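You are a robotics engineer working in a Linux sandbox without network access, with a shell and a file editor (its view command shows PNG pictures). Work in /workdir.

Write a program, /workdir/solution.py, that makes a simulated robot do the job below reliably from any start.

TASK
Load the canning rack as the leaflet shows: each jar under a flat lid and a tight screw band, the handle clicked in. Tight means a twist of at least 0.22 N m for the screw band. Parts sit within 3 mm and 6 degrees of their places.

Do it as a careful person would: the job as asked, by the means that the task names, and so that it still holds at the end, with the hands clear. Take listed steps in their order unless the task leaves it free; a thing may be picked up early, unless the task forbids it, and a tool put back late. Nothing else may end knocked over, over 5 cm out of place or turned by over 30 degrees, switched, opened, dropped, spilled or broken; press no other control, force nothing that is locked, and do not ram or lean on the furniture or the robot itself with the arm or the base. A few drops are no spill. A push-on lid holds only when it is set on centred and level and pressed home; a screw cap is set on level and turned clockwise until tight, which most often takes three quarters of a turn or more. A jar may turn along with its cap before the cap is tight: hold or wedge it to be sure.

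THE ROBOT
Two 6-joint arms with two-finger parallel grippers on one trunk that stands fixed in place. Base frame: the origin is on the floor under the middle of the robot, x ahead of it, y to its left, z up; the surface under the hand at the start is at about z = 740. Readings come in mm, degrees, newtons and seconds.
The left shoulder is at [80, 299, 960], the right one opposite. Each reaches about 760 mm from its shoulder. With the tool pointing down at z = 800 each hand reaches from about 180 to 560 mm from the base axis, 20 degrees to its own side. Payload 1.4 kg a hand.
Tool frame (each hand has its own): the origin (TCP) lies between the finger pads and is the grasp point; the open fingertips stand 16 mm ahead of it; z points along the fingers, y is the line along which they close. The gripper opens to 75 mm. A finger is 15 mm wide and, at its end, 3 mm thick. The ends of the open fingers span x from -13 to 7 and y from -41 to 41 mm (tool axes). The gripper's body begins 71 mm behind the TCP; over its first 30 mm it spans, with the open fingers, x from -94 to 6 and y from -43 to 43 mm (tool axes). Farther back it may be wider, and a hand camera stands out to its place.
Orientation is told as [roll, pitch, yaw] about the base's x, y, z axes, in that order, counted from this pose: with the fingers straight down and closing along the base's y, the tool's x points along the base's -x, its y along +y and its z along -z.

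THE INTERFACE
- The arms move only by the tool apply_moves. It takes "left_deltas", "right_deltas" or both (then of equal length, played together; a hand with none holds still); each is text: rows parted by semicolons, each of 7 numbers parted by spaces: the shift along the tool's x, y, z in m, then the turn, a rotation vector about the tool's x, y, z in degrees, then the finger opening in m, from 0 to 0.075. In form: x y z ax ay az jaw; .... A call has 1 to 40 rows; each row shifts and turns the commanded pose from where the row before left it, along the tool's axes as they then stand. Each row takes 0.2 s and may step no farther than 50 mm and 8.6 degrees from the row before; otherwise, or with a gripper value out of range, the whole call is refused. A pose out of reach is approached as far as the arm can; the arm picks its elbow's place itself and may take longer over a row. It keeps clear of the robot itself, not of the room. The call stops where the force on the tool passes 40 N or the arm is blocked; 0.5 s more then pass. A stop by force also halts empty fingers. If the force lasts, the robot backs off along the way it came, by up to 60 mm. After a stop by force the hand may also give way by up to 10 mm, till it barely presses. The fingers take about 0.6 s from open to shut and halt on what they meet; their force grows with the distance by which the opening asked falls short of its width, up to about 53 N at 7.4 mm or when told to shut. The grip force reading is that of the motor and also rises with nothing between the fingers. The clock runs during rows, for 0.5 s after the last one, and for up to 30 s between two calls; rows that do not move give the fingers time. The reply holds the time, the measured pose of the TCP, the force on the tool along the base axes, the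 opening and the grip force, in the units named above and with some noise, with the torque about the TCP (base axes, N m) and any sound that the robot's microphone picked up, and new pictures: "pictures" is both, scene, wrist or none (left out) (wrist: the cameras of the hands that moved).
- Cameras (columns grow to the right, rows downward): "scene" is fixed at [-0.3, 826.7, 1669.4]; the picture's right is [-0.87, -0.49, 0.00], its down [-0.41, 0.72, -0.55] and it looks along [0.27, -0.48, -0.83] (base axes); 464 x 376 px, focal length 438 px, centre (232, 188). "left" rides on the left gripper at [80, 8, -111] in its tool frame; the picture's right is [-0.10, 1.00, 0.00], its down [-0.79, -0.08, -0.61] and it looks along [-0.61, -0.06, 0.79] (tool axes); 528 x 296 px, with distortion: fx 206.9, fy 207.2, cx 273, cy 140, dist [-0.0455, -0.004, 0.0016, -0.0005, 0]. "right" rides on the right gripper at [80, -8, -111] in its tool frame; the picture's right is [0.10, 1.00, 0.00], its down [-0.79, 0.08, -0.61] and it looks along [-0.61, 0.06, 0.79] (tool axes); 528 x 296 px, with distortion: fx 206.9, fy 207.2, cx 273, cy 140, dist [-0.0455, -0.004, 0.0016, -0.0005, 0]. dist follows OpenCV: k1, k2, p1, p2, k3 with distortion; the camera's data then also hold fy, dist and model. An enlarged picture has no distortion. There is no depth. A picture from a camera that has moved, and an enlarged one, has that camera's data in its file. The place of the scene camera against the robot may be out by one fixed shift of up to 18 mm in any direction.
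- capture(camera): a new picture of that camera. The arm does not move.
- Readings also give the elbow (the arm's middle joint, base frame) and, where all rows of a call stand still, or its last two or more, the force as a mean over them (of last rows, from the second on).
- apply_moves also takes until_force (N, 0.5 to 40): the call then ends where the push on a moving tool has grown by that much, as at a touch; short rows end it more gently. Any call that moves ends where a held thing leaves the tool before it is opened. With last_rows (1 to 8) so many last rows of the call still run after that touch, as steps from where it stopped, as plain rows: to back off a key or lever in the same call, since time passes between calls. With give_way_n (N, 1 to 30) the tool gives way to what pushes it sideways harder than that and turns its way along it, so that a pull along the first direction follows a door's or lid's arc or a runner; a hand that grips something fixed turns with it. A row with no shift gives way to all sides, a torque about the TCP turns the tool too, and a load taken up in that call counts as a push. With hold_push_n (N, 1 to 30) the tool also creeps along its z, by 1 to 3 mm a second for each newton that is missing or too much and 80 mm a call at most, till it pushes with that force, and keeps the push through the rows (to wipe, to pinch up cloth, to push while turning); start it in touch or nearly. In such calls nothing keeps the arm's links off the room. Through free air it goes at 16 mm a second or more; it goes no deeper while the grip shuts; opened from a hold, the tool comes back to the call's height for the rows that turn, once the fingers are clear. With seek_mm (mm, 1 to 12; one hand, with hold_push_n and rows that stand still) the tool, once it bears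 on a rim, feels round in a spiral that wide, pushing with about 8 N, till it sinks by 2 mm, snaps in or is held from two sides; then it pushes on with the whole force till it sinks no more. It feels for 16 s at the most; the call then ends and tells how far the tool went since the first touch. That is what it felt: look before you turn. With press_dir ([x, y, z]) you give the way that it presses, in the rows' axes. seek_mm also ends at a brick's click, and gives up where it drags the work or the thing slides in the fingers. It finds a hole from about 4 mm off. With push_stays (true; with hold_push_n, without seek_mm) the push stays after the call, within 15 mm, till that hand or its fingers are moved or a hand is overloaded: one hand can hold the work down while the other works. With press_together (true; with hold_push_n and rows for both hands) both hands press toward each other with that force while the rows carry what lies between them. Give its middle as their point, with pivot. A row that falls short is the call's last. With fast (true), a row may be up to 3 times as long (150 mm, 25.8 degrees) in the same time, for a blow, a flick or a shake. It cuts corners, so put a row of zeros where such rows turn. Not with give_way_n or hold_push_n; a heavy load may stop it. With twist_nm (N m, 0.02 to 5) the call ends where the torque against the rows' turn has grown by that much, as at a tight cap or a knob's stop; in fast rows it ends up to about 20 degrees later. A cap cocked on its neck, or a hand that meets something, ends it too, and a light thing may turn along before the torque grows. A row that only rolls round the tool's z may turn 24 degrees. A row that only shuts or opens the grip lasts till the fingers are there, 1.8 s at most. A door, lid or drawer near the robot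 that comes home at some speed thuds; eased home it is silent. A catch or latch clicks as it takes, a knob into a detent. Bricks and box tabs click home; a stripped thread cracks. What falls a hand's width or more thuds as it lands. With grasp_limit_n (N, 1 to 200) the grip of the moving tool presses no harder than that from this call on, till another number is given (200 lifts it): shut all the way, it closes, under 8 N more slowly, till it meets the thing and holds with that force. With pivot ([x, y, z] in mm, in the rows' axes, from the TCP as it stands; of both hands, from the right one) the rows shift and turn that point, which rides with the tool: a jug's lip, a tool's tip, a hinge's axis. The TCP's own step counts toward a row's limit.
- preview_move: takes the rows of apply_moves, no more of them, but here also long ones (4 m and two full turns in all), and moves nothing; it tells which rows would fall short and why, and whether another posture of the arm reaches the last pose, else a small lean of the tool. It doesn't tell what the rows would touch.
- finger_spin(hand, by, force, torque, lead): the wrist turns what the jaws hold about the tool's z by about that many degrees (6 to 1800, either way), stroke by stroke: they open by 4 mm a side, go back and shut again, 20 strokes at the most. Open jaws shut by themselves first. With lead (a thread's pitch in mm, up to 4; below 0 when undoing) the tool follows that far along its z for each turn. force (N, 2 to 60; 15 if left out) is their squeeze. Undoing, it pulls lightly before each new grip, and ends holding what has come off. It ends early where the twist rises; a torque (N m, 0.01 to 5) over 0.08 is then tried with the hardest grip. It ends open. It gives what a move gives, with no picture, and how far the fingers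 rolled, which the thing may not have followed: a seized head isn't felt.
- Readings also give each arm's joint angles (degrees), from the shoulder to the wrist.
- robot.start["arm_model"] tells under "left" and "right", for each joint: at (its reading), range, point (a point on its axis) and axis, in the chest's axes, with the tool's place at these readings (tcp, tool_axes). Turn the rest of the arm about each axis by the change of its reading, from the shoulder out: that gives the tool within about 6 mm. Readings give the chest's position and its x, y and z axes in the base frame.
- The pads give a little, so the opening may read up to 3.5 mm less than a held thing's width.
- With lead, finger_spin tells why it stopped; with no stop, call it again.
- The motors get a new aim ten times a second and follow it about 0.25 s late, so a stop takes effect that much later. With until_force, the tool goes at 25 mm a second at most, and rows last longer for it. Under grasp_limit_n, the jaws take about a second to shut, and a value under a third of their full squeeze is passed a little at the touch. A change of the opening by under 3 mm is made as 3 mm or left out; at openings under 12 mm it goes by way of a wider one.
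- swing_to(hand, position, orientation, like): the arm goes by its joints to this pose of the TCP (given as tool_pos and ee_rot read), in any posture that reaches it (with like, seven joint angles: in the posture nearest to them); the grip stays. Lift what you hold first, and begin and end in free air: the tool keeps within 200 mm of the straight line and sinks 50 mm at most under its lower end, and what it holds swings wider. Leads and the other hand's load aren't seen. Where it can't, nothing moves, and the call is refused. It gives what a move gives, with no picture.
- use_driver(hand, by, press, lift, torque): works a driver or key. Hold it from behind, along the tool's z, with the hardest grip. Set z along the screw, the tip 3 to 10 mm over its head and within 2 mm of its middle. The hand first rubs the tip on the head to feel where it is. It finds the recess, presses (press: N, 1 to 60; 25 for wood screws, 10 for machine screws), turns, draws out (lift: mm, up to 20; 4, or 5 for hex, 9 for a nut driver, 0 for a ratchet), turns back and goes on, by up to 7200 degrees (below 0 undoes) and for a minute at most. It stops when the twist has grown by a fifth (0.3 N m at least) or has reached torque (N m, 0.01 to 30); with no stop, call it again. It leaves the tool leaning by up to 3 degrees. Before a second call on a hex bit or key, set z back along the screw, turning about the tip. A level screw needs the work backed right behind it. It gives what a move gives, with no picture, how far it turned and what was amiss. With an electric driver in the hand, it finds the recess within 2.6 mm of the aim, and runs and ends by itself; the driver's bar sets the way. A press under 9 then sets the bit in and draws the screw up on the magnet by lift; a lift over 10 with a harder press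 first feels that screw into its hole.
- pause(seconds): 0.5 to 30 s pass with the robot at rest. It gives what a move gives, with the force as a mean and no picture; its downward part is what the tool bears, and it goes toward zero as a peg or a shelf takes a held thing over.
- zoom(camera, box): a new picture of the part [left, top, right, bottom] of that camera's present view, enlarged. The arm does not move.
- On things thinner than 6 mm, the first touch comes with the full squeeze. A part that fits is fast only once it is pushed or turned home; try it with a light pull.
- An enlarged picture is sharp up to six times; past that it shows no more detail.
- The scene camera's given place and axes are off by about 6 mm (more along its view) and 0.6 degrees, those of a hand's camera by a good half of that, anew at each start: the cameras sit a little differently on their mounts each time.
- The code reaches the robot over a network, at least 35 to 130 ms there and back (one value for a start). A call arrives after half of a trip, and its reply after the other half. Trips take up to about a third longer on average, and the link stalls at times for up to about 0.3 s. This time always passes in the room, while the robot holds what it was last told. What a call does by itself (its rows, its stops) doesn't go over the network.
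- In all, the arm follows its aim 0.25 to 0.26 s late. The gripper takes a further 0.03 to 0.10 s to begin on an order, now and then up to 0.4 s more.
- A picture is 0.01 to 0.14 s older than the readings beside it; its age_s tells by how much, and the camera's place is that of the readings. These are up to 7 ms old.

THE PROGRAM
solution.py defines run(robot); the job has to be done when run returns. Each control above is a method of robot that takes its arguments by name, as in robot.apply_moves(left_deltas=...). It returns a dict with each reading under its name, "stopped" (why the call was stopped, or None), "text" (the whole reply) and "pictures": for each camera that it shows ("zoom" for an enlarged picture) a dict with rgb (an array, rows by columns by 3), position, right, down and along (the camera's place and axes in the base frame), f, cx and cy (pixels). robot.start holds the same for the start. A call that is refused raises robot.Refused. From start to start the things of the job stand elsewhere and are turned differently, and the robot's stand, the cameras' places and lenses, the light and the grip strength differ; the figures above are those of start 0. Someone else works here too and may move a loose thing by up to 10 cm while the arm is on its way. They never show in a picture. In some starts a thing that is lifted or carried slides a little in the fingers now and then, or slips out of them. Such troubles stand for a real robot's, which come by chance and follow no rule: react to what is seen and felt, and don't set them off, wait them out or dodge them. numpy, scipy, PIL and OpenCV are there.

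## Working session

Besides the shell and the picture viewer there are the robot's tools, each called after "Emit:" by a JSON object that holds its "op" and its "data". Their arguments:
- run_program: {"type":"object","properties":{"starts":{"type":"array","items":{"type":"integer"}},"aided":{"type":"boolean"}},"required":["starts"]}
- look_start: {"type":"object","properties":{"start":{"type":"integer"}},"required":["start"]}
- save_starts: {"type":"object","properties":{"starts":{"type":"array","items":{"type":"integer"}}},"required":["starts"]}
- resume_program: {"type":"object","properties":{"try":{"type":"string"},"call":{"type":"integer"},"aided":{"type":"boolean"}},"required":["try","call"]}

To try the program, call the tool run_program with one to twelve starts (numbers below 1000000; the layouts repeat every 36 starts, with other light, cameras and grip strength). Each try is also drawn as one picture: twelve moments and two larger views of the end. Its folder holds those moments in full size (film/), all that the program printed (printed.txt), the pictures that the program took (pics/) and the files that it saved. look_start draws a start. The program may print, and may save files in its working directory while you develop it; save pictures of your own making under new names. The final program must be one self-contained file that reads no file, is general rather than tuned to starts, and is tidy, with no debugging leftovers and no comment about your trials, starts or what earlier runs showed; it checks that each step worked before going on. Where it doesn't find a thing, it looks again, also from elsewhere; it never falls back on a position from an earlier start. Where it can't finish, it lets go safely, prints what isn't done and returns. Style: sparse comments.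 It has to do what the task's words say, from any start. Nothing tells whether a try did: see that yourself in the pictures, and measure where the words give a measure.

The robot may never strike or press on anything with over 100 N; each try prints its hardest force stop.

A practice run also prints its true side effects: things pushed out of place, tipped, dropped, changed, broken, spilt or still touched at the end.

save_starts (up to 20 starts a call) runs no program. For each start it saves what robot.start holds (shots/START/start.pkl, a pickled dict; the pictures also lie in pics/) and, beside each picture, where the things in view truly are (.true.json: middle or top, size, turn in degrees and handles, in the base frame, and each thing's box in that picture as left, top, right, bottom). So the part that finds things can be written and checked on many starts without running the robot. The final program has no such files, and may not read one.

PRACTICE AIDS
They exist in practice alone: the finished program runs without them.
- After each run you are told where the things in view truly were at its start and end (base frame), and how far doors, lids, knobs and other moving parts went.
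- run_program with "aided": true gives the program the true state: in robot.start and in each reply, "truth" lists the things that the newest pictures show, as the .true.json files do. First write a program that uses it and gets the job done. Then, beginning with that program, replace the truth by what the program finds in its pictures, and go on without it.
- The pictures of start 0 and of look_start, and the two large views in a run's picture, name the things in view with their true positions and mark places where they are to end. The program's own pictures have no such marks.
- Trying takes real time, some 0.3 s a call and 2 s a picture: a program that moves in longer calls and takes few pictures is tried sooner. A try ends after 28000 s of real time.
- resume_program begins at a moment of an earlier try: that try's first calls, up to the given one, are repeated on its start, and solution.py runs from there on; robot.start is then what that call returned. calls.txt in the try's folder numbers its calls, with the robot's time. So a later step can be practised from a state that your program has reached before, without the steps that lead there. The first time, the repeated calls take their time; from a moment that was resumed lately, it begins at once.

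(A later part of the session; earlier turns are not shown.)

```bash
cd /workdir/dev; cat m_job.py; cat m_dev.py; cat mk.sh
```

```text
# ---------------------------------------------------------------- knowing the table

RADIUS = {"jar": 28.0, "lid": 24.5, "band": 27.5, "handle": 14.0, "lying": 46.0, "post": 12.0}
HEIGHT = {"jar": 74.0, "lid": 5.0, "band": 14.0, "handle": 160.0}
LEVEL = {"jar": BOARD + 74, "lid": BOARD + 22, "band": BOARD + 11}
GRIP_DEPTH = {"jar": 30.0, "lid": 6.5, "band": 9.5, "handle": 27.0}
GRIP_WIDTH = {"jar": (51, 58), "lid": (44.5, 50), "band": (50.5, 56.5), "handle": (22, 30)}
OPENING = {"jar": 75.0, "lid": 63.0, "band": 68.0, "handle": 75.0}
SOCKET_TOP, RING_TOP, JAR_TOP, LID_TOP, BAND_TOP, BAND_SET = PLATE + np.array([24, 31, 74, 76.2, 79.0, 84.5])
# What a ring holds; a lid is ASKEW till it has been seen to lie level
EMPTY, JAR, ASKEW, LID, BAND, TIGHT = range(6)
PHASE = (0, 1, 1, 2, 2, 3)
HOOK_LEANS = (11.0, -11.0)
TWIST, THREAD_PITCH = 0.52, 4.8
TILTS = (-10, -5, 0, 5, 10, 15, 20, 25, 30, 34, 38, 41, 44, 46)
# Hand, distance and bearing from the arm's base, height, tilt, turn of the hand
JAR_VIEWS = [("left", 290, 25, 990, 0, 0), ("left", 430, 20, 990, 12, 0), ("left", 420, 48, 990, 15, 0),
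             ("left", 270, 58, 990, 0, 0), ("left", 380, 72, 990, 10, 0), ("left", 480, 35, 980, 25, 0),
             ("left", 220, 35, 990, -8, 0), ("left", 400, 5, 1000, 15, 30)]
LID_VIEWS = [("left", 330, -40, 960, 0, 0), ("left", 450, -42, 940, 12, 0), ("left", 400, -60, 950, 8, 0),
             ("left", 470, -26, 940, 18, 0), ("left", 250, -55, 960, -5, 0), ("left", 520, -45, 920, 22, 0)]
RIGHT_VIEWS = [("right", 330, 25, 960, 0, 0), ("right", 450, 15, 940, 15, 0), ("right", 450, 35, 940, 15, 0),
               ("right", 430, 52, 940, 20, 0), ("right", 400, 50, 960, 0, 70), ("right", 400, 50, 960, 10, -30)]
FAR_VIEWS = [("right", 530, 15, 900, 22, 0), ("right", 530, 33, 900, 22, 0), ("right", 400, 5, 930, 5, 0)]
PARKED = {"left": ("left", 260, 45, 1010, 0, 0), "right": ("right", 250, -30, 1010, 0, 0)}


@dataclass(eq=False)
class Thing:
    kind: str
    place: np.ndarray
    merit: float = 1.0
    axis: np.ndarray = field(default_factory=lambda: UP)

    @property
    def lean(self):
        return lean_of(self.axis)


def grip_point(kind, tilt):
    """Where the middle of a thing's top lies in the tool's axes when it is held well."""
    down = np.array([np.sin(np.radians(tilt)), 0, np.cos(np.radians(tilt))])
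    return np.array([np.clip(tilt / 20, -0.5, 1) * 3.5 - 0.5, 0, 15.5]) - GRIP_DEPTH[kind] * down


def solid(kind):
    if kind == "handle":
        return np.concatenate([circle(14), circle(14, -37)] + [circle(4, z, 90) for z in np.linspace(-60, -HEIGHT[kind], 6)])
    return np.r_[circle(RADIUS[kind]), circle(RADIUS[kind], -HEIGHT[kind])]


class Table:
    """What stands where, and how the arms get about without touching it."""

    def __init__(self, robot):
        self.left, self.right = Arm(robot, "left"), Arm(robot, "right")
        self.rack, self.plate = None, PLATE
        self.things, self.spots, self.misses, self.awkward = [], [], [], []
        self.levels = {kind: [z] for kind, z in LEVEL.items()}
        self.stage = [EMPTY] * 6
        self.working = self.right

    def ring(self, k, z):
        return at_height(self.rack, z + self.plate - PLATE) + polar(RING_RADIUS, self.rack[2] + 60 * k)

    def socket(self):
        return at_height(self.rack, SOCKET_TOP + self.plate - PLATE)

    def loose(self, kind):
        return [t for t in self.things if t.kind == kind]

    def obstacles(self, skip=None):
        rows = [(*t.place[:2], RADIUS[t.kind], t.place[2] + 28 * (t.kind == "lying")) for t in self.things]
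        rows += [(*self.ring(k, 0)[:2], 29, JAR_TOP + 5) for k in range(6) if self.stage[k] > EMPTY]
        rows = [r for r in rows if skip is None or flat(r[:2] - skip[:2]) > 15]
        return np.array(rows + [(0, 0, 0, 0) if self.rack is None else (*self.rack[:2], 125, RING_TOP)])

    def gap(self, arm, poses, obstacles, opening, carried=True):
        """The least distance between the hand, in any of these poses, and what stands about."""
        fingers, body = arm.shape(opening)
        local = np.r_[body, arm.held if carried else arm.held[:0], fingers]
        points = np.array([p + local @ axes.T for p, axes in poses])
        apart = np.maximum(flat(points[..., None, :2] - obstacles[:, :2]) - obstacles[:, 2], points[..., None, 2] - obstacles[:, 3])
        return min(apart.min(), points[:, :-len(fingers), 2].min() - BOARD)

    def travel(self, arm, p, axes, wait=0):
        """Moves through free air, as low and direct as what stands about allows."""
        if self.working is not arm:
            self.park(self.working)
            self.working = arm
        start, end, obstacles = arm.pose(), (arm.drawn_in(p, axes), axes), self.obstacles()

        def room(poses):
            return np.array([self.gap(arm, poses, obstacles, arm.jaw), arm.stand_gap(poses)])

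        wanted = np.minimum([25, 15], room([start, end])) - [1, 3]
        local = np.concatenate([*arm.shape(arm.jaw), arm.held])
        over_jars = JAR_TOP + 32 - min((local @ a.T)[:, 2].min() for _, a in (start, end))
        ways = [(0, 999), (35, 999), (70, 999), (35, 340), (110, 999), (110, 340), (170, 340)]
        paths = []
        for lift, lane in [(-999, 999)] * bool(flat(end[0] - start[0]) < 50) + ways:
            z = min(over_jars + lift, 1030)
            raised = [(arm.drawn_in(at_height(q, max(q[2], z)), a, lane), a) for q, a in (start, end)]
            corners = [start] + [c for c, e in zip(raised, (start, end)) if np.linalg.norm(c[0] - e[0]) > 8] + [end]
            path = [pose for a, b in zip(corners, corners[1:]) for pose in [a] * (a is not start) + arm.line(a, b, 40)]
            gaps = room([pose for a, b in zip(corners, corners[1:]) for pose in arm.line(a, b, 10)])
            lack = np.maximum(wanted - gaps, 0) + 3 * np.maximum(np.minimum(wanted, 6) - gaps, 0)
            paths.append((lack.sum() + 20 * (not all(arm.reaches(*q, 0) for q in path)), path))
            if paths[-1][0] == 0:
                break
        lack, path = min(paths, key=lambda option: option[0])
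        self.log("travel", len(paths), lack, wanted)  #D
        arm.follow(path, wait)
        arm.anchor()

    def go(self, viewpoint, wait=1):
        hand, distance, turn, z, tilt, yaw = viewpoint
        arm = getattr(self, hand)
        self.travel(arm, at_height(arm.base, z) + polar(distance, turn), tool(turn + yaw, tilt), wait)
        return arm

    def park(self, arm):
        self.working = arm
        self.go(PARKED[arm.hand])

    def standing(self):
        """The jars on the board and in the rack, which hide what is behind them."""
        tops = [t.place for t in self.loose("jar")] + [self.ring(k, JAR_TOP + 3) for k in range(6) if self.stage[k] > EMPTY]
        return [top + solid("jar") for top in tops]

    def allowed(self, p):
        """On the table and within reach, but neither on the rack nor on the leaflet behind it."""
        dx, dy = p[:2] - self.rack[:2]
        near = min(self.left.distance(p), self.right.distance(p)) < 730
        return near and p[0] > 170 and np.hypot(dx, dy) > 130 and not (dx > 130 and -130 < dy < 170)

    def note(self, kind, merit, place):
        merit -= 0.15 * sum(t.kind == kind and flat(t.place - place) < 20 for t in self.misses)
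        same = [t for t in self.loose(kind) if flat(t.place - place) < 1.4 * RADIUS[kind] + 5]
        if merit > max([t.merit for t in same], default=0.1):
            self.things = [t for t in self.things if t not in same] + [Thing(kind, place, merit)]

    def scan(self, view, kinds):
        for kind in kinds:
            clear = view if kind in ("jar", "handle") else view.without(*self.standing())
            if kind == "handle":
                found = find_knob(clear, self.allowed)
            elif kind == "lying":
                found = find_lying(clear, self.allowed)
            else:
                found = [fit for z in self.levels[kind] for fit in find_round(clear, kind, z, self.allowed)]
            for fit in found:
                self.note(kind, *fit[:2])
        self.log("scan", [(t.kind, t.place, t.merit) for t in self.things if t.kind in kinds])  #D

    def search(self, viewpoints, kinds, enough, enlarged=False):
        for viewpoint in viewpoints:
            if enough():
                break
            arm = self.go(viewpoint)
            for box in ([70, 0, 290, 135], [240, 0, 460, 135], [170, 90, 380, 215]) if enlarged else (None,):
                self.scan(arm.blinded(View(arm.picture(box), *arm.camera())), kinds)

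    def forget(self, *kinds):
        self.things = [t for t in self.things if t.kind not in kinds]

    def aim_at(self, arm, target, yaw, tilt, distance, lowest):
        """Brings the camera to where the target shows in the free half of its picture."""
        def pose(turn, further, extra):
            axes = tool(arm.heading(target) + yaw + turn, tilt + extra)
            p = target - axes @ (arm.mount + (distance + further) * np.array([-0.3, 0, 0.954]))
            return at_height(p, max(p[2], lowest)), axes

        poses = itertools.starmap(pose, itertools.product((0, -30, 30, -60), (0, 60), sorted(range(-15, 45, 3), key=abs)))
        at_worst = pose(0, 60, 42 * (arm.distance(target) > 400))
        self.travel(arm, *next((q for q in poses if arm.reaches(*q) and arm.sees(*q, target)), at_worst), 2)

    def rack_view(self, arm, radius=135):
        return arm.look(at_height(self.rack, PLATE) + circle(radius))

    def calibrate_left(self):
        arm, sightings, fingers = self.left, [], False
        arm.model = arm.PRIOR.copy()
        for distance, turn, tilt in ((300, -8, 0), (400, -8, 10), (300, 20, 0), (300, -35, 0), (230, -8, 0), (450, -8, 20)):
            self.go(("left", distance, turn, 1000, tilt, 0), 2)
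            fingers = fingers or arm.find_fingers()
            view = arm.look()
            found = match_rack(view, arm.base + polar(distance + 90, turn), 260, np.arange(0, 60, 3))
            if found and fingers:
                sightings.append(arm.sighting(view, *found))
                self.rack, _ = arm.calibrate(sightings, found[0], False)
                break
        else:
            raise Failed("the rack is not to be seen")
        plans = [(70, 0, 300), (35, 15, 260), (0, 25, 240), (-70, 0, 300), (0, 0, 230), (-40, 10, 280), (0, -8, 300), (50, 5, 320)]
        for count, (yaw, tilt, distance) in enumerate(plans):
            if count >= 5 and len(sightings) >= 6:
                break
            self.aim_at(arm, at_height(self.rack, PLATE), yaw, tilt, distance, 885 if abs(yaw) < 30 else 935)
            view = self.rack_view(arm, 160 if count == 0 else 135)
            found = match_rack(view, self.rack, 190, self.rack[2] + np.array([-6, -3, 0, 3, 6]))
            if found:
                sightings.append(arm.sighting(view, *found))
                self.rack, misfit = arm.calibrate(sightings, self.rack, False)
                self.log("cal", len(found[1]), self.rack, misfit)  #D
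                if misfit > 2.5:
                    raise Failed("the rack has moved while the arm was measured by it")
        if len(sightings) < 4:
            raise Failed("the rack shows too seldom to measure the arm by it")

    def calibrate_right(self):
        arm, sightings, views, fingers = self.right, [], [], False
        arm.model = arm.PRIOR.copy()
        for viewpoint in RIGHT_VIEWS:
            self.go(viewpoint, 2)
            fingers = fingers or arm.find_fingers()
            views.append((arm.look(), arm.state()))
            view = self.rack_view(arm, 145 if sightings else 175)
            found = match_rack(view, self.rack, 210, self.rack[2] + np.array([-6, -3, 0, 3, 6]))
            if found:
                sightings.append(arm.sighting(view, *found))
                _, misfit = arm.calibrate(sightings, self.rack, True)
                self.log("cal right", len(found[1]), misfit)  #D
        before = self.rack
        self.find_rack()
        if flat(self.rack - before) > 8:
            raise Failed("the rack has moved while the arm was measured by it")
        for view, state in views[:4]:
            self.scan(view.placed(*arm.camera(state)), ("lid", "band"))

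    def track(self, view, within=14, turn=3.0, least=4):
        """Follows the rack by its holes; three of them do to tell that it has stayed."""
        rack, plate, count = track_rack(view, self.rack, within, turn)
        self.log("track", count, rack - self.rack, plate)  #D
        if count >= least:
            self.rack, self.plate = rack, plate
        return count >= least or (count >= 3 and flat(rack - self.rack) < 4)

    def find_rack(self):
        """Looks for the rack again, where it was and round about."""
        arm = self.left
        for yaw, tilt, distance in ((0, -12, 290), (40, 0, 300), (-40, 0, 300), (0, 15, 330), (0, -12, 350)):
            self.aim_at(arm, at_height(self.rack, PLATE), yaw, tilt, distance, 900 if len(arm.held) == 0 else 950)
            if self.track(self.rack_view(arm, 150).without(*self.standing()), 20, 6.0, 5) or self.track(arm.look(), 120, 28.0, 7):
                return
        raise Failed("the rack is not to be seen")

    def stance(self, arm, kind, place, tilts, opening=None, across=None, top=None, margin=3.0, lean=0.0):
        """Cost, yaw and tilt of the best way for the hand to be round a thing at this place, also when it leans."""
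        obstacles, best = self.obstacles(place), None
        for tilt, turn in itertools.product(tilts, (0, 15, -15, 30, -30, 45, -45, 60, -60, 75, -75, 90, -90)):
            yaw, held = arm.heading(place) + turn, grip_point(kind, tilt) if top is None else top
            cost = abs(tilt - 10) + 0.15 * abs(turn) + (0 if across is None else 150 * abs(polar(1, yaw + 90) @ across))
            cost += 30 * sum(flat(place - p) < 15 and abs(yaw - y) < 20 and abs(tilt - t) < 8 for p, y, t in self.awkward)
            if best is not None and cost >= best[0]:
                continue
            poses = [(place - tool(yaw, t) @ held, tool(yaw, t)) for t in {tilt, tilt - lean}]
            raised = [(p + 20 * UP, axes) for p, axes in poses]
            if all(arm.reaches(*pose, margin) for pose in poses) and all(arm.reaches(*pose, margin - 3) for pose in raised):
                gap = self.gap(arm, poses + raised, obstacles, opening or OPENING[kind], False)
                # a nearly straight elbow makes the hand's height hard to set
                cost += 4 * max(0, 10 - gap) + 0.6 * max(0, 65 - min(arm.joints(*pose)[2] for pose in poses))
                if gap > 0 and (best is None or cost < best[0]):
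                    best = cost, yaw, tilt
        return best

    def placing(self, kind, target, tilt, top=None, margins=(3.0, 0.0, -3.0)):
        """The yaw, and the lean for hooking a band, with which a thing held at this tilt can be set into the rack."""
        for margin, lean in itertools.product(margins, HOOK_LEANS if kind == "band" else (0.0,)):
            plan = self.stance(self.left, kind, target, [tilt], 64, top=top, margin=margin, lean=lean)
            if plan:
                return plan[1], lean

    def free_spots(self, near, needed=42):
        """Level places where things have stood, and between them, with the roomiest and nearest first."""
        pairs = itertools.combinations_with_replacement(self.spots, 2)
        places = [at_height((a + b) / 2, BOARD) for a, b in pairs if flat(a - b) < 220]
        obstacles = self.obstacles()
        room = [(flat(p[:2] - obstacles[:, :2]) - obstacles[:, 2]).min() for p in places]
        order = np.argsort([self.left.distance(p) - 6 * min(r, needed + 13) + 1000 * (flat(p - near) > 330) for p, r in zip(places, room)])
        return [places[i] for i in order if room[i] > needed]




import pickle, time, traceback
class Logged:
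    def __init__(self, robot):
        self._r = robot; self.start = robot.start; self.Refused = robot.Refused; self._n = 0; self.note = None; self.clock = 0; self.truth = []
        self._f = open('log.pkl', 'wb'); self._put('start', {}, robot.start)
    def _put(self, name, kw, r):
        d = dict(r); d['wall'] = time.time(); d['cpu'] = time.process_time(); d['note'] = self.note; self.note = None; d['pictures'] = {c: {k: v for k, v in p.items() if k != 'rgb'} for c, p in (r.get('pictures') or {}).items()}
        self.clock = r.get('clock', self.clock)
        if r.get('pictures'): self.truth = r.get('truth') or []
        pickle.dump((self._n, name, kw, d), self._f); self._f.flush()
    def __getattr__(self, name):
        fn = getattr(self._r, name)
        def call(**kw):
            self._n += 1
            if self._n > 1700: raise SystemExit('call budget')
            try: r = fn(**kw)
            except self.Refused as e:
                LOG.write(f"{self._n} !! refused {name} {e}\n"); self._put(name, kw, dict(text=str(e))); raise
            self._put(name, kw, r)
            extra = [l for l in r.get('text', '').splitlines() if not l.startswith(('left_', 'right_', 'clock', 'chest', 'left joints', 'right joints', 'head pan', 'stops so far'))]
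            if name not in ('zoom', 'capture', 'preview_move') and (r.get('stopped') or extra): LOG.write(f"{self._n} !! {name} {r.get('stopped')} {extra}\n")
            return r
        return call
LOG = open('notes.txt', 'w', buffering=1); STATES = open('states.pkl', 'wb')
def fmt(v):
    if isinstance(v, (float, np.floating)): return f'{v:.2f}'
    if isinstance(v, np.ndarray): return '[' + ' '.join(f'{x:.{2 if np.abs(v).max() < 1.5 else 1}f}' for x in v.ravel()) + ']'
    if isinstance(v, (list, tuple)): return '(' + ' '.join(map(fmt, v)) + ')'
    return str(v)
def _log(self, *a):
    r = self.left.robot; LOG.write(f'{r._n} {r.clock:.0f}s ' + ' '.join(map(fmt, a)) + '\n')
def _true(self, name, near):
    c = [t for t in self.left.robot.truth if name in t['name']]
    if not c: return None
    t = min(c, key=lambda t: flat(np.array(t['centre']) - near)); return [int(v) for v in t['centre'] + [t['yaw'], t['tilt']]]
def _peek(self, near):
    if not AIDED: return ''
    self.left.picture([200, 20, 340, 160]); j, b, r = _true(self, 'jelly', near), _true(self, 'band', near), _true(self, 'rack', near)
    return 'jar', j, 'band', b, 'rel', j and b and wrap(b[3] - j[3]), 'rack', r
def _save(self):
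    strip = lambda a: {k: v for k, v in a.__dict__.items() if k not in ("robot", "lens", "reply")}
    d = {k: v for k, v in self.__dict__.items() if k not in ('left', 'right', 'working', 'things', 'hold', 'misses')}
    pickle.dump((self.left.robot._n, dict(job=d, things=[t.__dict__ for t in self.things], working=self.working.hand, left=strip(self.left), right=strip(self.right))), STATES); STATES.flush()
def _load(self, st):
    self.__dict__.update(st['job']); self.things = [Thing(**t) for t in st['things']]; self.working = getattr(self, st['working'])
    self.left.__dict__.update(st['left']); self.right.__dict__.update(st['right'])
Table.log, Table.peek, Table.true, Table.save, Table.restore = _log, _peek, _true, _save, _load
_look = Arm.look
def _look_logged(self, *c):
    self.robot.note = dict(camera=self.camera(), pose=self.pose(), width=self.width); return _look(self, *c)
Arm.look = _look_logged
AIDED = False
def begin(robot):
    global AIDED
    AIDED = 'truth' in robot.start
    if len(robot.start.get('pictures') or {}) < 3:
        robot.start = dict(robot.start, pictures={h: robot.capture(camera=h)['pictures'][h] for h in ('left', 'right')})
    return Job(Logged(robot))
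def guarded(job, f, *a):
    job.save(); job.log('==', f.__name__, *[x for x in a if isinstance(x, (int, str))])
    try: f(*a); return True
    except Exception as e:
        job.log('EXC', traceback.format_exc() if not isinstance(e, Failed) else e); print(f.__name__, a, repr(e)); return False
#!/bin/bash
cd /workdir/dev; cat m_geo.py m_vis.py m_arm.py m_job.py m_work.py m_dev.py "$@" > /workdir/solution.py; python3 -m pyflakes ../solution.py 2>/dev/null || python3 -m py_compile ../solution.py
```

```bash
cd /workdir/dev; cat m_geo.py; cat m_vis.py | head -330
```

```text
import copy
import itertools
from dataclasses import dataclass, field

import cv2
import numpy as np
from scipy import ndimage
from scipy.optimize import least_squares
from scipy.spatial.transform import Rotation

TABLE, BOARD = 740.0, 750.0
PLATE = TABLE + 7.0
SIDE = {"left": 1, "right": -1}
DOWN = np.diag([-1.0, 1.0, -1.0])
UP = np.array([0.0, 0.0, 1.0])
Q_LOW = np.array([-148.0, -88, 2, -88, 2, -118])
Q_HIGH = np.array([173.0, 118, 175, 88, 178, 118])


# ---------------------------------------------------------------- geometry

def rx(deg):
    c, s = np.cos(np.radians(deg)), np.sin(np.radians(deg))
    return np.array([[1, 0, 0], [0, c, -s], [0, s, c]])


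def ry(deg):
    c, s = np.cos(np.radians(deg)), np.sin(np.radians(deg))
    return np.array([[c, 0, s], [0, 1, 0], [-s, 0, c]])


def rz(deg):
    c, s = np.cos(np.radians(deg)), np.sin(np.radians(deg))
    return np.array([[c, -s, 0], [s, c, 0], [0, 0, 1]])


def rot(vector):
    return cv2.Rodrigues(np.radians(np.asarray(vector, float)))[0]


def rotvec(matrix):
    return Rotation.from_matrix(matrix).as_rotvec(degrees=True)


def polar(radius, deg, z=0.0):
    return np.array([radius * np.cos(np.radians(deg)), radius * np.sin(np.radians(deg)), z])


def bearing(v):
    return float(np.degrees(np.arctan2(v[1], v[0])))


def wrap(deg, period=360.0):
    return (deg + period / 2) % period - period / 2


def flat(v):
    return np.hypot(np.asarray(v)[..., 0], np.asarray(v)[..., 1])


def lean_of(axis):
    return float(np.degrees(np.arccos(np.clip(axis[2], -1, 1))))


def levelling(axis):
    """The least turn that sets an axis upright."""
    return rot(np.cross(axis, UP) * lean_of(axis) / (flat(axis) + 1e-9))


def circle(radius, z=0.0, step=30.0):
    a = np.radians(np.arange(0, 360, step))
    return np.c_[radius * np.cos(a), radius * np.sin(a), np.full(len(a), z)]


def at_height(p, z):
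    return np.array([p[0], p[1], z], float)


def tool(yaw, tilt):
    """Tool axes with a level closing line, the fingers leaning forward by tilt."""
    return rz(yaw) @ ry(-tilt) @ DOWN


def chain(side, q):
    """Joint origins, joint axes, link mass centres and the tool pose."""
    r1 = rz(-side * q[0])
    r2 = r1 @ ry(q[1])
    r3 = r2 @ ry(q[2] - 90)
    r4 = r3 @ ry(q[3] - 90)
    r5 = r4 @ rx(side * (q[4] - 90))
    r6 = r5 @ rz(side * q[5]) @ DOWN
    base = np.array([60.0, 300.0 * side, 960.0])
    shoulder = base + 20 * r1[:, 0]
    elbow = shoulder + 264 * r2[:, 2]
    wrist = elbow + r3 @ [245, 0, 60]
    hand = wrist - 74 * r4[:, 2]
    origins = np.array([base, shoulder, elbow, wrist, hand, hand])
    axes = np.array([-side * UP, r1[:, 1], r1[:, 1], r1[:, 1], side * r4[:, 0], side * r5[:, 2]])
    centres = np.array([base, shoulder + 130 * r2[:, 2], elbow + r3 @ [120, 0, 55],
                        wrist - 55 * r4[:, 2], hand, hand + r6 @ [15, 0, 80]])
    return origins, axes, centres, hand + r6 @ [44, 0, 166.33], r6


def forward(side, q):
    return chain(side, q)[3:]


def inverse(side, p, axes):
    w = p - axes @ [44, 0, 166.33] - [60, 300 * side, 960]
    turn = bearing(w)
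    m = rz(-turn) @ axes @ DOWN
    pitch = np.arctan2(m[0, 2], m[2, 2])
    u, v = flat(w) - 20 + 74 * np.sin(pitch), w[2] + 74 * np.cos(pitch)
    upper, fore = 264.0, np.hypot(245, 60)
    bend = np.arccos(np.clip((u * u + v * v - upper ** 2 - fore ** 2) / (2 * upper * fore), -1, 1))
    q2 = np.arctan2(u, v) - np.arctan2(fore * np.sin(bend), upper + fore * np.cos(bend))
    q3 = bend + np.arctan2(60, 245)
    return np.degrees([-side * np.radians(turn), q2, q3, pitch - q2 - q3 + np.pi,
                       np.pi / 2 - side * np.arcsin(np.clip(m[1, 2], -1, 1)),
                       side * np.arctan2(m[1, 0], m[1, 1])])


def wrench_torques(side, q, force, moment=(0, 0, 0)):
    """Joint torques (N m) that balance a push and a twist exerted by the tool."""
    origins, axes, _, p, _ = chain(side, q)
    return (np.cross(axes, p - origins) @ force) / 1000 + axes @ moment


def weight_torques(side, q):
    origins, axes, centres, _, _ = chain(side, q)
    mass = np.array([0, 1.47, 0.98, 0.47, 0.4, 0.6])
    moments = np.cumsum((mass[:, None] * centres)[::-1], 0)[::-1]
    lever = moments - np.cumsum(mass[::-1])[::-1, None] * origins
    return (axes[:, 0] * lever[:, 1] - axes[:, 1] * lever[:, 0]) * 9.81e-3


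# ---------------------------------------------------------------- cameras

def tones(rgb):
    """Brightness, redness and yellowness, in which edges count alike in shade and in glare."""
    r, g, b = np.moveaxis(np.log(np.asarray(rgb, np.float32) + 12), -1, 0)
    return np.stack([(r + g + b) / 3, 1.4 * (r - g), 1.4 * (g - b)], -1)


class View:
    """A picture with its lens and its place in the room."""

    def __init__(self, picture, p, axes):
        self.rgb, self.blurred = picture["rgb"], {}
        self.p, self.axes = p, axes
        self.focal = np.array([picture["f"], picture.get("fy", picture["f"])])
        self.dist = np.array(picture.get("dist", np.zeros(5)), float)
        self.centre = np.array([picture["cx"], picture["cy"]]) - (0.95 if self.dist.any() else 0.5)
        self.open = np.zeros(self.rgb.shape[:2], np.uint8)
        self.open[2:-2, 2:-2] = 1

    def placed(self, p, axes):
        other = copy.copy(self)
        other.p, other.axes = p, axes
        return other

    def project(self, points):
        c = (np.asarray(points, float) - self.p) @ self.axes
        depth = np.maximum(c[..., 2], 1e-3)
        x, y = np.clip(c[..., 0] / depth, -1.9, 1.9), np.clip(c[..., 1] / depth, -1.1, 1.1)
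        k1, k2, p1, p2, k3 = self.dist
        r2 = x * x + y * y
        gain = 1 + r2 * (k1 + r2 * (k2 + r2 * k3))
        return np.stack([x * gain + 2 * p1 * x * y + p2 * (r2 + 2 * x * x),
                         y * gain + p1 * (r2 + 2 * y * y) + 2 * p2 * x * y], -1) * self.focal + self.centre

    def scale(self, point):
        return self.focal[0] / np.linalg.norm(point - self.p)

    def onto(self, point, z):
        """Where the line of sight through a point meets a level."""
        return self.p + (point - self.p) * (z - self.p[2]) / (point[2] - self.p[2])

    def without(self, *solids):
        """The same view, blind where these convex clouds of points stand."""
        other = copy.copy(self)
        other.open = self.open.copy()
        for points in solids:
            cv2.fillConvexPoly(other.open, cv2.convexHull(np.rint(self.project(points)).astype(np.int32)), 0)
        return other

    def free(self, pixels):
        h, w = self.open.shape
        at = np.rint(pixels).astype(int)
        return self.open[at[..., 1].clip(0, h - 1), at[..., 0].clip(0, w - 1)] > 0

    def sample(self, pixels, blur=0.0):
        if blur not in self.blurred:
            image = self.rgb.astype(np.float32)
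            self.blurred[blur] = cv2.GaussianBlur(image, (0, 0), blur) if blur else image
        uv = np.asarray(pixels, np.float32)
        return cv2.remap(self.blurred[blur], uv[..., 0], uv[..., 1], cv2.INTER_LINEAR, borderMode=cv2.BORDER_REPLICATE)

    def footprint(self, z):
        """Middle and half width of what the picture shows well on a level."""
        grid = at_height(self.p, z) + lattice(20, 420, 420, 0)
        grid = grid[self.free(self.project(grid)) & (flat(grid - self.p) < 1.5 * (self.p[2] - z))]
        low, high = (grid.min(0), grid.max(0)) if len(grid) else (at_height(self.p, z),) * 2
        return (low + high) / 2, int((high - low).max() / 2 + 20)

    def from_above(self, centre, half, step=1.0, axes=np.eye(3)):
        """The picture as seen square on to a plane through centre, and where it is valid."""
        g = np.arange(-half, half + step / 2, step)
        grid = centre + g[:, None, None] * axes[:, 0] + g[None, :, None] * axes[:, 1]
        pixels = self.project(grid)
        blur = round(0.3 * step * self.scale(centre), 1)
        return self.sample(pixels, blur if blur > 0.4 else 0.0), self.free(pixels), grid


def peaks(score, size, least):
    i, j = np.nonzero((score == ndimage.maximum_filter(score, size)) & (score > least))
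    order = np.argsort(-score[i, j])
    return i[order], j[order]


# ---------------------------------------------------------------- outlines

def normals_of(view, points, tangents):
    pixels = view.project(points)
    along = view.project(points + 0.01 * tangents) - pixels
    return pixels, along[..., ::-1] * [1, -1] / (np.linalg.norm(along, axis=-1, keepdims=True) + 1e-12)


def find_edges(view, pixels, normals, reach, weights):
    """Offsets along the normals to the best edges nearby, and how clear they are."""
    offsets = np.arange(-reach - 1, reach + 1.1, 0.5)
    grid = pixels[:, None] + offsets[None, :, None] * normals[:, None]
    along = normals[:, ::-1] * [-1, 1]
    colour = sum(view.sample(grid + s * along[:, None], 0.7) for s in (-2, -1, 0, 1, 2)) / 5
    t = tones(colour) * weights
    steps = np.linalg.norm(t[:, 4:] - t[:, :-4], axis=-1) * view.free(grid[:, 2:-2])
    offsets, rows = offsets[2:-2], np.arange(len(pixels))
    k = np.clip((steps * np.exp(-0.5 * (offsets / reach) ** 2)).argmax(1), 2, len(offsets) - 3)
    # the edge lies where the colour itself is half way, not its logarithm
    window = colour[rows[:, None], k[:, None] + np.arange(-2, 7)]
    change = window[:, -1] - window[:, 0]
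    share = ((window - window[:, :1]) * change[:, None]).sum(-1) / ((change ** 2).sum(-1)[:, None] + 1e-6)
    shift = np.clip(0.5 * (4.5 - share.clip(0, 1).sum(1)), -1, 1)
    return offsets[k] + shift, np.clip(steps[rows, k] / 0.2 - 0.25, 0, 1)


def fit_edges(view, edges, centre, axes, spread, weights):
    """Place and axes of a thing whose edges lie within 3 mm of the guess, and the share of them that is seen."""
    prior, scale, x = np.array(spread, float), view.scale(centre), np.zeros(5)

    def turned(v):
        return axes @ rot([v[3], v[4], 0])

    for reach in (3.0 * scale, 2.0 * scale, 1.2 * scale, 3, 2.5):
        def outline(v):
            return centre + v[:3] + edges[0] @ turned(v).T

        pixels, normals = normals_of(view, outline(x), edges[1] @ turned(x).T)
        slopes = np.array([((view.project(outline(x + 0.1 * e)) - pixels) * normals).sum(1) / 0.1 for e in np.eye(5)]).T
        found, clear = find_edges(view, pixels, normals, max(reach, 2.5), weights)
        step, noise = np.zeros(5), 0.6 + 0.3 * scale
        for width in np.geomspace(max(reach, 2), max(reach / 4, 0.6), 6):
            weight = clear / (1 + ((found - slopes @ step) / width) ** 2) ** 2 / noise ** 2
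            step = np.linalg.solve(slopes.T * weight @ slopes + np.diag(prior ** -2),
                                   slopes.T @ (weight * found) - x / prior ** 2)
        x = x + step
    hits = (np.abs(found - slopes @ step) < 0.7 + 0.1 * scale) & (clear > 0.2)
    return centre + x[:3], turned(x), hits.sum() / max(view.free(pixels).sum(), 0.7 * len(hits))


def along_line(corners, count):
    t = (np.arange(count)[:, None] + 0.5) / count
    points = np.concatenate([a + t * (b - a) for a, b in zip(corners, corners[1:])])
    return points, np.repeat(np.diff(corners, axis=0), count, 0)


def silhouette(view, profile, centre, axes):
    """Evenly spread points and tangents round a convex turned shape, in its own axes."""
    cloud = np.concatenate([circle(r, z, 10) for r, z in profile])
    pixels = view.project(centre + cloud @ axes.T).astype(np.float32)
    hull = cv2.convexHull(pixels, returnPoints=False).ravel()
    hull = np.r_[hull, hull[0]]
    run = np.r_[0, np.cumsum(np.linalg.norm(np.diff(pixels[hull], axis=0), axis=1))]
    points = np.array([np.interp(np.arange(72) / 72 * run[-1], run, c) for c in cloud[hull].T]).T
    return points, np.roll(points, -1, 0) - np.roll(points, 1, 0)


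def contrast(view, edges, centres, axes, weights, most, gap=0.6):
    """For each of many places: how much more of a tone lies inside the outline than outside."""
    pixels, normals = normals_of(view, centres[:, None] + edges[0] @ axes.T, edges[1] @ axes.T)
    gap = 1 + gap * view.scale(centres.mean(0))
    step = (tones(view.sample(pixels - gap * normals, 1.0)) - tones(view.sample(pixels + gap * normals, 1.0))) @ weights
    seen = view.free(pixels)
    return (step.clip(-most / 2, most) * seen).sum(1) / np.maximum(seen.sum(1), 0.8 * seen.shape[1]) / most


def lattice(step, *halves):
    return np.array(list(itertools.product(*(np.arange(-h, h + 0.01, step) for h in halves))))


# ---------------------------------------------------------------- jars, lids, bands and the handle

# Circles about the middle of a thing's top: radius, height, and how far a point may face the camera to show
OUTLINE = {
    "jar": [(20.55, -7.4, -1, 0.2), (20.65, 0.0, 0.6, 1)],
    "lid": [(24.2, -0.1, -1, 0.15), (24.2, -2.1, 0.15, 1)],
    "band": [(19.85, 0.0, -1, 1), (26.8, -0.3, -1, 0.1)],
}
RINGS = {"jar": (-6.0, [20.5]), "lid": (-1.0, [24.5]), "band": (0.0, [20.0, 27.0])}
TONE_WEIGHTS = {"jar": (0.5, 1.0, 0.3), "lid": (0.6, 1.0, 1.0), "band": (1.0, 1.0, 1.0)}
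KNOB = [(10.7, 0.0), (12.5, -0.7), (13.2, -2.5), (13.2, -32.0), (12.5, -33.8), (10.7, -34.5)]
KNOB_TOP = 911.0
JELLY_TONE = (0.0, 0.6, -0.8)
JELLY = [(19.4, 30.0), (24.0, 19.0), (24.0, -27.0), (21.0, -31.0)]


def ring_kernel(radius):
    i, j = np.mgrid[-31:32, -31:32].astype(np.float32)
    weight = np.exp(-0.5 * ((np.hypot(i, j) - radius) / 0.8) ** 2)
    angle = 2 * np.arctan2(j, i)
    return np.array([weight * np.cos(angle), weight * np.sin(angle), weight]) / weight.sum()


def ring_map(view, kind, centre, half, axes=np.eye(3)):
    """For each place round centre: how well the edges there run in this kind's circles."""
    height, radii = RINGS[kind]
    top, valid, grid = view.from_above(centre + height * axes[:, 2], half + 30, 1.0, axes)
    t = cv2.GaussianBlur(tones(top) * np.float32(TONE_WEIGHTS[kind]), (0, 0), 0.8)
    gi, gj = (cv2.Sobel(t, -1, *d) / 8 for d in ((0, 1), (1, 0)))
    power = (gi * gi + gj * gj).sum(-1) + 0.025 ** 2
    valid = ndimage.binary_erosion(valid, iterations=2).astype(np.float32)
    fields = [valid * (gi * gi - gj * gj).sum(-1) / power, valid * 2 * (gi * gj).sum(-1) / power, valid]
    kernel = sum(ring_kernel(r) for r in radii) / len(radii)
    a, b, seen = (cv2.filter2D(f, -1, k.astype(np.float32))[30:-30, 30:-30] for f, k in zip(fields, kernel))
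    return (a + b) / np.maximum(seen, 0.7), grid[30:-30, 30:-30] - height * axes[:, 2]


def fit_round(view, kind, centre, depth, lean, axes=np.eye(3)):
    ring = circle(1.0, 0, 3)
    facing = ring @ polar(1, bearing((view.p - centre) @ axes))
    parts = [(ring[(facing >= low) & (facing <= high)], r, z) for r, z, low, high in OUTLINE[kind]]
    edges = np.concatenate([u * r + z * UP for u, r, z in parts]), np.concatenate([np.cross(UP, u) for u, _, _ in parts])
    return fit_edges(view, edges, centre, axes, [20, 20, depth, lean, lean], TONE_WEIGHTS[kind])


def ring_tones(view, centre, axes, *radii, rank=50):
    pixels = view.project(centre + np.concatenate([circle(r, 0, 12) for r in radii]) @ axes.T)
    seen = view.free(pixels)
    return np.percentile(tones(view.sample(pixels[None], 0.7))[0][seen if seen.any() else ~seen], rank, 0)


def measure(view, kind, guess, within=12, depth=6.0, axes=np.eye(3)):
    """The best fit of a jar's, lid's or band's top near the guess: middle, axes and the share of edges seen."""
    best = guess, axes, 0.0
    leans = [np.zeros(3)] + [polar(16, a) for a in range(0, 360, 60)] * (kind != "jar")
    for lean, drop in itertools.product(leans, [0] + [5, -5, 10] * (within > 5)):
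        plane = rot(lean) @ axes
        score, grid = ring_map(view, kind, guess - drop * UP, within, plane)
        for start in grid[peaks(score, 5, max(0.7 * score.max(), 0.2))][:2]:
            fit = fit_round(view, kind, start, depth, 0.01 if kind == "jar" else 8.0, plane)
            best = max(best, fit, key=lambda f: f[2])
        if best[2] > 0.8:
            break
    return best


def coloured_like(view, kind, centre, axes):
    centre = centre + RINGS[kind][0] * axes[:, 2]
    inner, rim, outer = (ring_tones(view, centre, axes, *radii) for radii in ((5, 10, 15), (22.5, 24), (33, 37)))
    if kind == "jar":
        glaring = inner[0] > outer[0] - 0.2 and inner[1] > 0.08
        red = ring_tones(view, centre, axes, 10, 16, rank=85)[1] > 0.8
        return inner[1] > 0.9 or ((glaring or red) and inner[2] < 0.25 + 0.2 * inner[1])
    if kind == "lid":
        glaring = inner[0] > 5.2 and rim[2] > 0.28 and inner[1] < 0.45
        return glaring or (min(inner[2], rim[2]) > 0.66 and inner[1] < 0.62 * inner[2])
    if centre[2] > PLATE + 55:
        return abs(rim[1]) < 0.28 and rim[2] < min(0.45, inner[2] - 0.15) and inner[1] < 0.9
    return abs(rim[1]) < 0.28 and rim[2] < 0.38 and inner[2] < 0.75 and inner[0] < 5.3


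def identify(view, kind, guess, within, depth, axis=UP):
    """Top and axis of a jar, lid or band near the guess, or None."""
    centre, axes, share = measure(view, kind, guess, within, depth, levelling(axis).T)
    needed = np.interp(flat(centre - guess), (6, 16), (0.5, 0.68)) if coloured_like(view, kind, centre, axes) else 0.85
    LOG.write(f"   identify {kind} {fmt(centre)} {fmt(centre - guess)} share {share:.2f}/{needed} lean {fmt(rotvec(axes))}\n")  #D
    return (centre, axes[:, 2]) if share > needed and np.linalg.norm(centre - guess) < within + 12 else None


def find_round(view, kind, z, allowed):
    """Merit and place of all that looks like this kind on a level."""
    score, grid = ring_map(view, kind, *view.footprint(z))
    found = []
    for i, j in list(zip(*peaks(score, 25, 0.3)))[:30]:
        if allowed(grid[i, j]) and coloured_like(view, kind, grid[i, j], np.eye(3)):
            centre, axes, share = measure(view, kind, grid[i, j], 3)
            if share > 0.6 and share * score[i, j] > 0.27 and coloured_like(view, kind, centre, axes):
                found.append((share * score[i, j], view.onto(centre, z)))
    return found


def blobs(view, z, weights, radius, least):
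    """Places on a level where a tone stands out from what lies round it."""
    top, valid, grid = view.from_above(*view.footprint(z), 2.0)
    field, valid = tones(top) @ np.float32(weights), valid.astype(np.float32)
    near, far = (cv2.GaussianBlur(field * valid, (0, 0), s) / (cv2.GaussianBlur(valid, (0, 0), s) + 1e-3)
                 for s in (radius / 4, radius))
    return grid[peaks((near - far) * valid, radius, least)][:5]


def measure_knob(view, guess, within=12, depth=4.0):
    edges = silhouette(view, KNOB, guess, np.eye(3))
    centres = guess + lattice(2.0, within, within, 0)
    merit = contrast(view, edges, centres, np.eye(3), [-1, 0, 0], 0.5)
    centre = centres[merit.argmax()]
    edges = silhouette(view, KNOB, centre, np.eye(3))
    centre, _, share = fit_edges(view, edges, centre, np.eye(3), [20, 20, depth, 0.01, 0.01], (1, 0.5, 0.5))
    inside = ring_tones(view, centre - 16 * UP, np.eye(3), 3, 7)
    return share * merit.max() * (np.abs(inside[1:]).max() < 0.25), centre


def find_knob(view, allowed):
    fits = [measure_knob(view, at_height(spot, KNOB_TOP), 16) for spot in blobs(view, KNOB_TOP - 16, (-1, 0, 0), 14, 0.2)
            if allowed(spot)]
    return [(merit, view.onto(top, KNOB_TOP)) for merit, top in fits if merit > 0.4]


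def measure_rod(view, top, tip):
    """The middle of the rod's end, at the height of the given one, and the share of its edges that is seen."""
    fits, around = [(tip, 0.0)], circle(1.0, 0, 10)
    for end in tip + lattice(4, 16, 16, 0):
        axes = levelling((top - end) / np.linalg.norm(top - end)).T
        points, tangents = silhouette(view, [(4.0, 0.0), (4.0, 110.0)], end, axes)
        rim = around[around @ polar(1, bearing((view.p - end) @ axes)) > 0.2]
        points, tangents = np.r_[points, 4 * rim], np.r_[tangents, np.cross(UP, rim)]
        shown = (points[:, 2] < 95) & view.free(view.project(end + points @ axes.T))
        if shown.sum() >= 12:
            fits.append(fit_edges(view, (points[shown], tangents[shown]), end, axes, [4, 4, 0.01, 1, 1], (1, 0.5, 0.5))[::2])
    return max(fits, key=lambda fit: fit[1] - flat(fit[0] - tip) / 100)


def measure_socket(view, guess, within=10):
    around = circle(1.0, 0, 10)
    edges = 4.5 * around, np.cross(around, UP)
    centres = guess + lattice(0.5, within, within, 0)
    merit = contrast(view, edges, centres, np.eye(3), [-1, 0, 0], 0.4)
    centre, _, share = fit_edges(view, edges, centres[merit.argmax()], np.eye(3), [1, 1, 0.01, 0.01, 0.01], (1, 0, 0))
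    return centre if merit.max() > 0.8 and share > 0.45 else None


def lying_axes(heading):
    return rz(heading) @ ry(90)


def measure_lying(view, guess, within=12):
    """Merit, middle and the mouth's heading of a jar on its side."""
    fits = []
    for heading in range(0, 360, 12):
        axes = lying_axes(heading)
        edges, centres = silhouette(view, JELLY, guess, axes), guess + lattice(3.0, within, within, 0)
        merit = contrast(view, edges, centres, axes, JELLY_TONE, 0.25, 2.5)
        fits.append((merit.max(), centres[merit.argmax()], heading))
    first = max(fits, key=lambda f: f[0])
    other = max((f for f in fits if abs(wrap(f[2] - first[2])) > 140), key=lambda f: f[0])
    fits = []
    for _, centre, rough in (first, other):
```

```bash
cd /workdir; ls runs | tail -14; ls runs/035_start69; grep -E "TROUBLE|draw nearer|pick" runs/035_start69/notes.txt | tail -30; cat dev/ed.py dev/pl.py | head -60
```

```text
034_start66
034_start74
035_start101
035_start102
035_start40
035_start42
035_start48
035_start69
035_start70
035_start71
035_start75
035_start88
035_start89
035_start90
calls.txt
film
film.png
log.pkl
notes.txt
pics
printed.txt
solution.py
states.pkl
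209 275s pick left lid [355.4 -104.5 773.9] (7.00 -53.17 15)
228 298s pick left lid [443.5 -17.6 772.8] (14.00 -9.00 10)
246 321s pick left lid [447.8 72.5 772.5] (0.00 -29.99 10)
265 345s pick left lid [359.2 -15.0 773.3] (4.50 -75.72 10)
280 365s pick left lid [363.7 76.1 772.7] (4.50 -65.87 10)
296 386s pick left band [500.6 -78.3 764.9] (24.38 -39.93 34)
357 487s pick left band [491.3 22.8 764.3] (10.00 -31.90 20)
420 590s pick left band [358.0 24.1 764.5] (4.50 -72.15 10)
484 698s pick right band [712.7 -145.2 755.2] (43.67 13.39 44)
500 725s pick left band [401.0 -56.7 764.5] (8.30 -46.51 15)
590 864s draw nearer left [674.0 61.3 761.2]
609 901s draw nearer left [664.0 75.3 763.2]
622 917s draw nearer left [649.9 97.0 763.1]
635 938s draw nearer left [634.6 118.8 763.2]
648 957s pick left band [633.9 147.6 754.6] (35.14 15.17 38)
674 990s TROUBLE the fingers do not get round the band
679 994s pick left band [633.4 147.5 754.7] (45.63 15.13 46)
704 1026s TROUBLE the fingers do not get round the band
709 1032s pick left band [633.8 148.0 754.9] (61.93 0.11 30)
730 1058s TROUBLE the fingers do not get round the band
735 1064s pick left band [633.6 147.7 754.8] (65.21 15.16 38)
759 1094s TROUBLE the fingers do not get round the band
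764 1099s pick left band [633.2 147.8 754.7] (74.77 15.13 46)
788 1129s TROUBLE the fingers do not get round the band
793 1135s pick left band [633.9 148.5 754.4] (92.47 0.13 30)
817 1166s TROUBLE the fingers do not get round the band
822 1170s pick left band [633.1 147.2 754.9] (95.19 15.21 38)
844 1199s TROUBLE the fingers do not get round the band
849 1203s pick left band [633.3 146.3 755.2] (104.57 15.08 46)
873 1233s TROUBLE the fingers do not get round the band
def sub(fn, old, new, count=1):
    s=open(fn).read(); assert s.count(old)==count, (fn, old[:60], s.count(old)); open(fn,'w').write(s.replace(old,new))
def between(fn, a, b, new):
    s=open(fn).read(); assert s.count(a)==1,(a,s.count(a)); i=s.index(a); j=s.index(b,i); open(fn,'w').write(s[:i]+new+s[j:])
from tools import *
# pl.py run[:start] cols scale [from to] : wrist/zoom pictures of a log, labelled with call numbers
a=sys.argv[1].split(':'); L=loadlog((int(a[0]),int(a[1])) if len(a)>1 else int(a[0]))
sel=sys.argv[4:]
def want(n):
    if not sel: return True
    for s in sel:
        if '-' in s:
            x,y=s.split('-')
            if int(x)<=n<=int(y): return True
        elif int(s)==n: return True
ims=[]
for n,name,kw,r in L[1:]:
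    for c,p in r['pictures'].items():
        if (c!='scene' or sel) and want(n):
            im=rgb(p)['rgb'].copy(); cv2.putText(im,str(n),(4,16),0,.55,(0,255,255),2); ims.append(im)
show(ims[:30],int(sys.argv[2]),float(sys.argv[3]))
```

Emit:
{"op": "look_start", "data": {"start": 69}}

```text
clock: 0.0
left_tool_pos: [320.0, 233.0, 986.5]
left_ee_rot: [0.5, -0.2, -0.3]
left_force: [-0.4, -0.1, -0.4]
left_torque: [0.0, 0.04, 0.02]
left_grip_width: 74.9
left_gripper_force: 0.0
left_joint angles: [12.8, 8.4, 0.0, 94.1, 77.4, 90.6, 12.4]
left_elbow: [117.2, 286.9, 1220.9]
right_tool_pos: [319.7, -91.7, 960.9]
right_ee_rot: [0.0, -0.3, 0.6]
right_force: [-0.1, 0.7, -0.5]
right_torque: [-0.04, 0.0, 0.02]
right_grip_width: 74.9
right_gripper_force: 0.2
right_joint angles: [34.5, 21.3, 0.0, 83.6, 75.0, 90.2, 33.9]
right_elbow: [155.1, -234.0, 1205.9]
chest position: [-0.1, 0.0, 960.1]
chest axes: [[1.0, -0.0004, 0.0], [0.0004, 1.0, 0.0], [0.0, 0.0, 1.0]]
pictures: runs/037_start69/pics/000_scene.png, runs/037_start69/pics/000_right.png, runs/037_start69/pics/000_left.png
```

View /workdir/runs/037_start69/pics/000_scene.png

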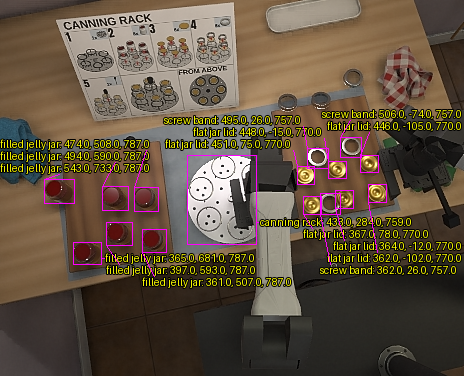

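```bash
cd /workdir/dev; grep -n -E "identify band|draw nearer|pick|at \[" ../runs/035_start69/notes.txt | sed -n '/draw nearer/,$p' | head -30; python3 pl.py 35:69 4 0.9 575-650
```

```text
386:590 864s draw nearer left [674.0 61.3 761.2]
389:   identify band [666.0 74.9 761.3] [2.7 -7.9 0.1] share 0.53/0.5417045084767013 lean [-3.3 18.7 -0.9]
391:   identify band [663.7 75.6 763.3] [0.4 -7.1 2.2] share 0.93/0.5204693513491971 lean [-0.0 19.2 -1.3]
394:   identify band [664.0 75.3 763.2] [0.35 -0.38 -0.16] share 1.00/0.5 lean [0.4 19.1 1.3]
395:609 901s draw nearer left [664.0 75.3 763.2]
398:   identify band [649.6 97.1 763.1] [-2.8 0.8 -0.0] share 0.93/0.5 lean [-10.3 16.9 0.1]
400:   identify band [649.9 97.0 763.1] [0.30 -0.04 -0.03] share 0.99/0.5 lean [-10.3 16.9 0.1]
401:622 917s draw nearer left [649.9 97.0 763.1]
404:   identify band [634.3 119.0 762.4] [-2.6 1.9 -0.7] share 0.99/0.5 lean [-18.6 3.6 -0.5]
406:   identify band [634.6 118.8 763.2] [0.37 -0.21 0.81] share 0.93/0.5 lean [-18.4 4.1 1.9]
407:635 938s draw nearer left [634.6 118.8 763.2]
410:   identify band [633.6 148.2 755.0] [13.6 10.3 -8.3] share 0.99/0.68 lean [-0.34 -0.22 0.00]
412:   identify band [633.9 147.6 754.6] [0.27 -0.52 -0.34] share 1.00/0.5 lean [-0.33 -0.30 0.00]
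413:648 957s pick left band [633.9 147.6 754.6] (35.14 15.17 38)
414:656 967s at [3.9 -2.0 7.8] 59.55
415:666 980s at [4.2 -2.6 7.3] 59.51
416:674 990s at [5.1 -2.0 7.3] 58.28
420:   identify band [633.4 147.5 754.7] [-0.54 -0.10 0.04] share 1.00/0.5 lean [-0.45 -0.31 -0.00]
421:679 994s pick left band [633.4 147.5 754.7] (45.63 15.13 46)
422:688 1006s at [5.2 -2.0 7.9] 72.40
423:696 1016s at [4.9 -0.8 8.0] 72.91
424:704 1026s at [4.7 1.2 8.1] 73.61
428:   identify band [633.8 148.0 754.9] [0.46 0.47 0.23] share 0.99/0.5 lean [-0.31 -0.23 0.00]
429:709 1032s pick left band [633.8 148.0 754.9] (61.93 0.11 30)
430:716 1040s at [3.5 -1.7 6.9] 45.71
431:723 1049s at [4.2 -0.6 6.6] 46.07
432:730 1058s at [3.3 0.4 6.8] 46.94
436:   identify band [633.6 147.7 754.8] [-0.19 -0.33 -0.06] share 1.00/0.5 lean [-0.35 -0.36 0.00]
437:735 1064s pick left band [633.6 147.7 754.8] (65.21 15.16 38)
438:743 1074s at [3.5 -2.7 7.7] 57.90
```

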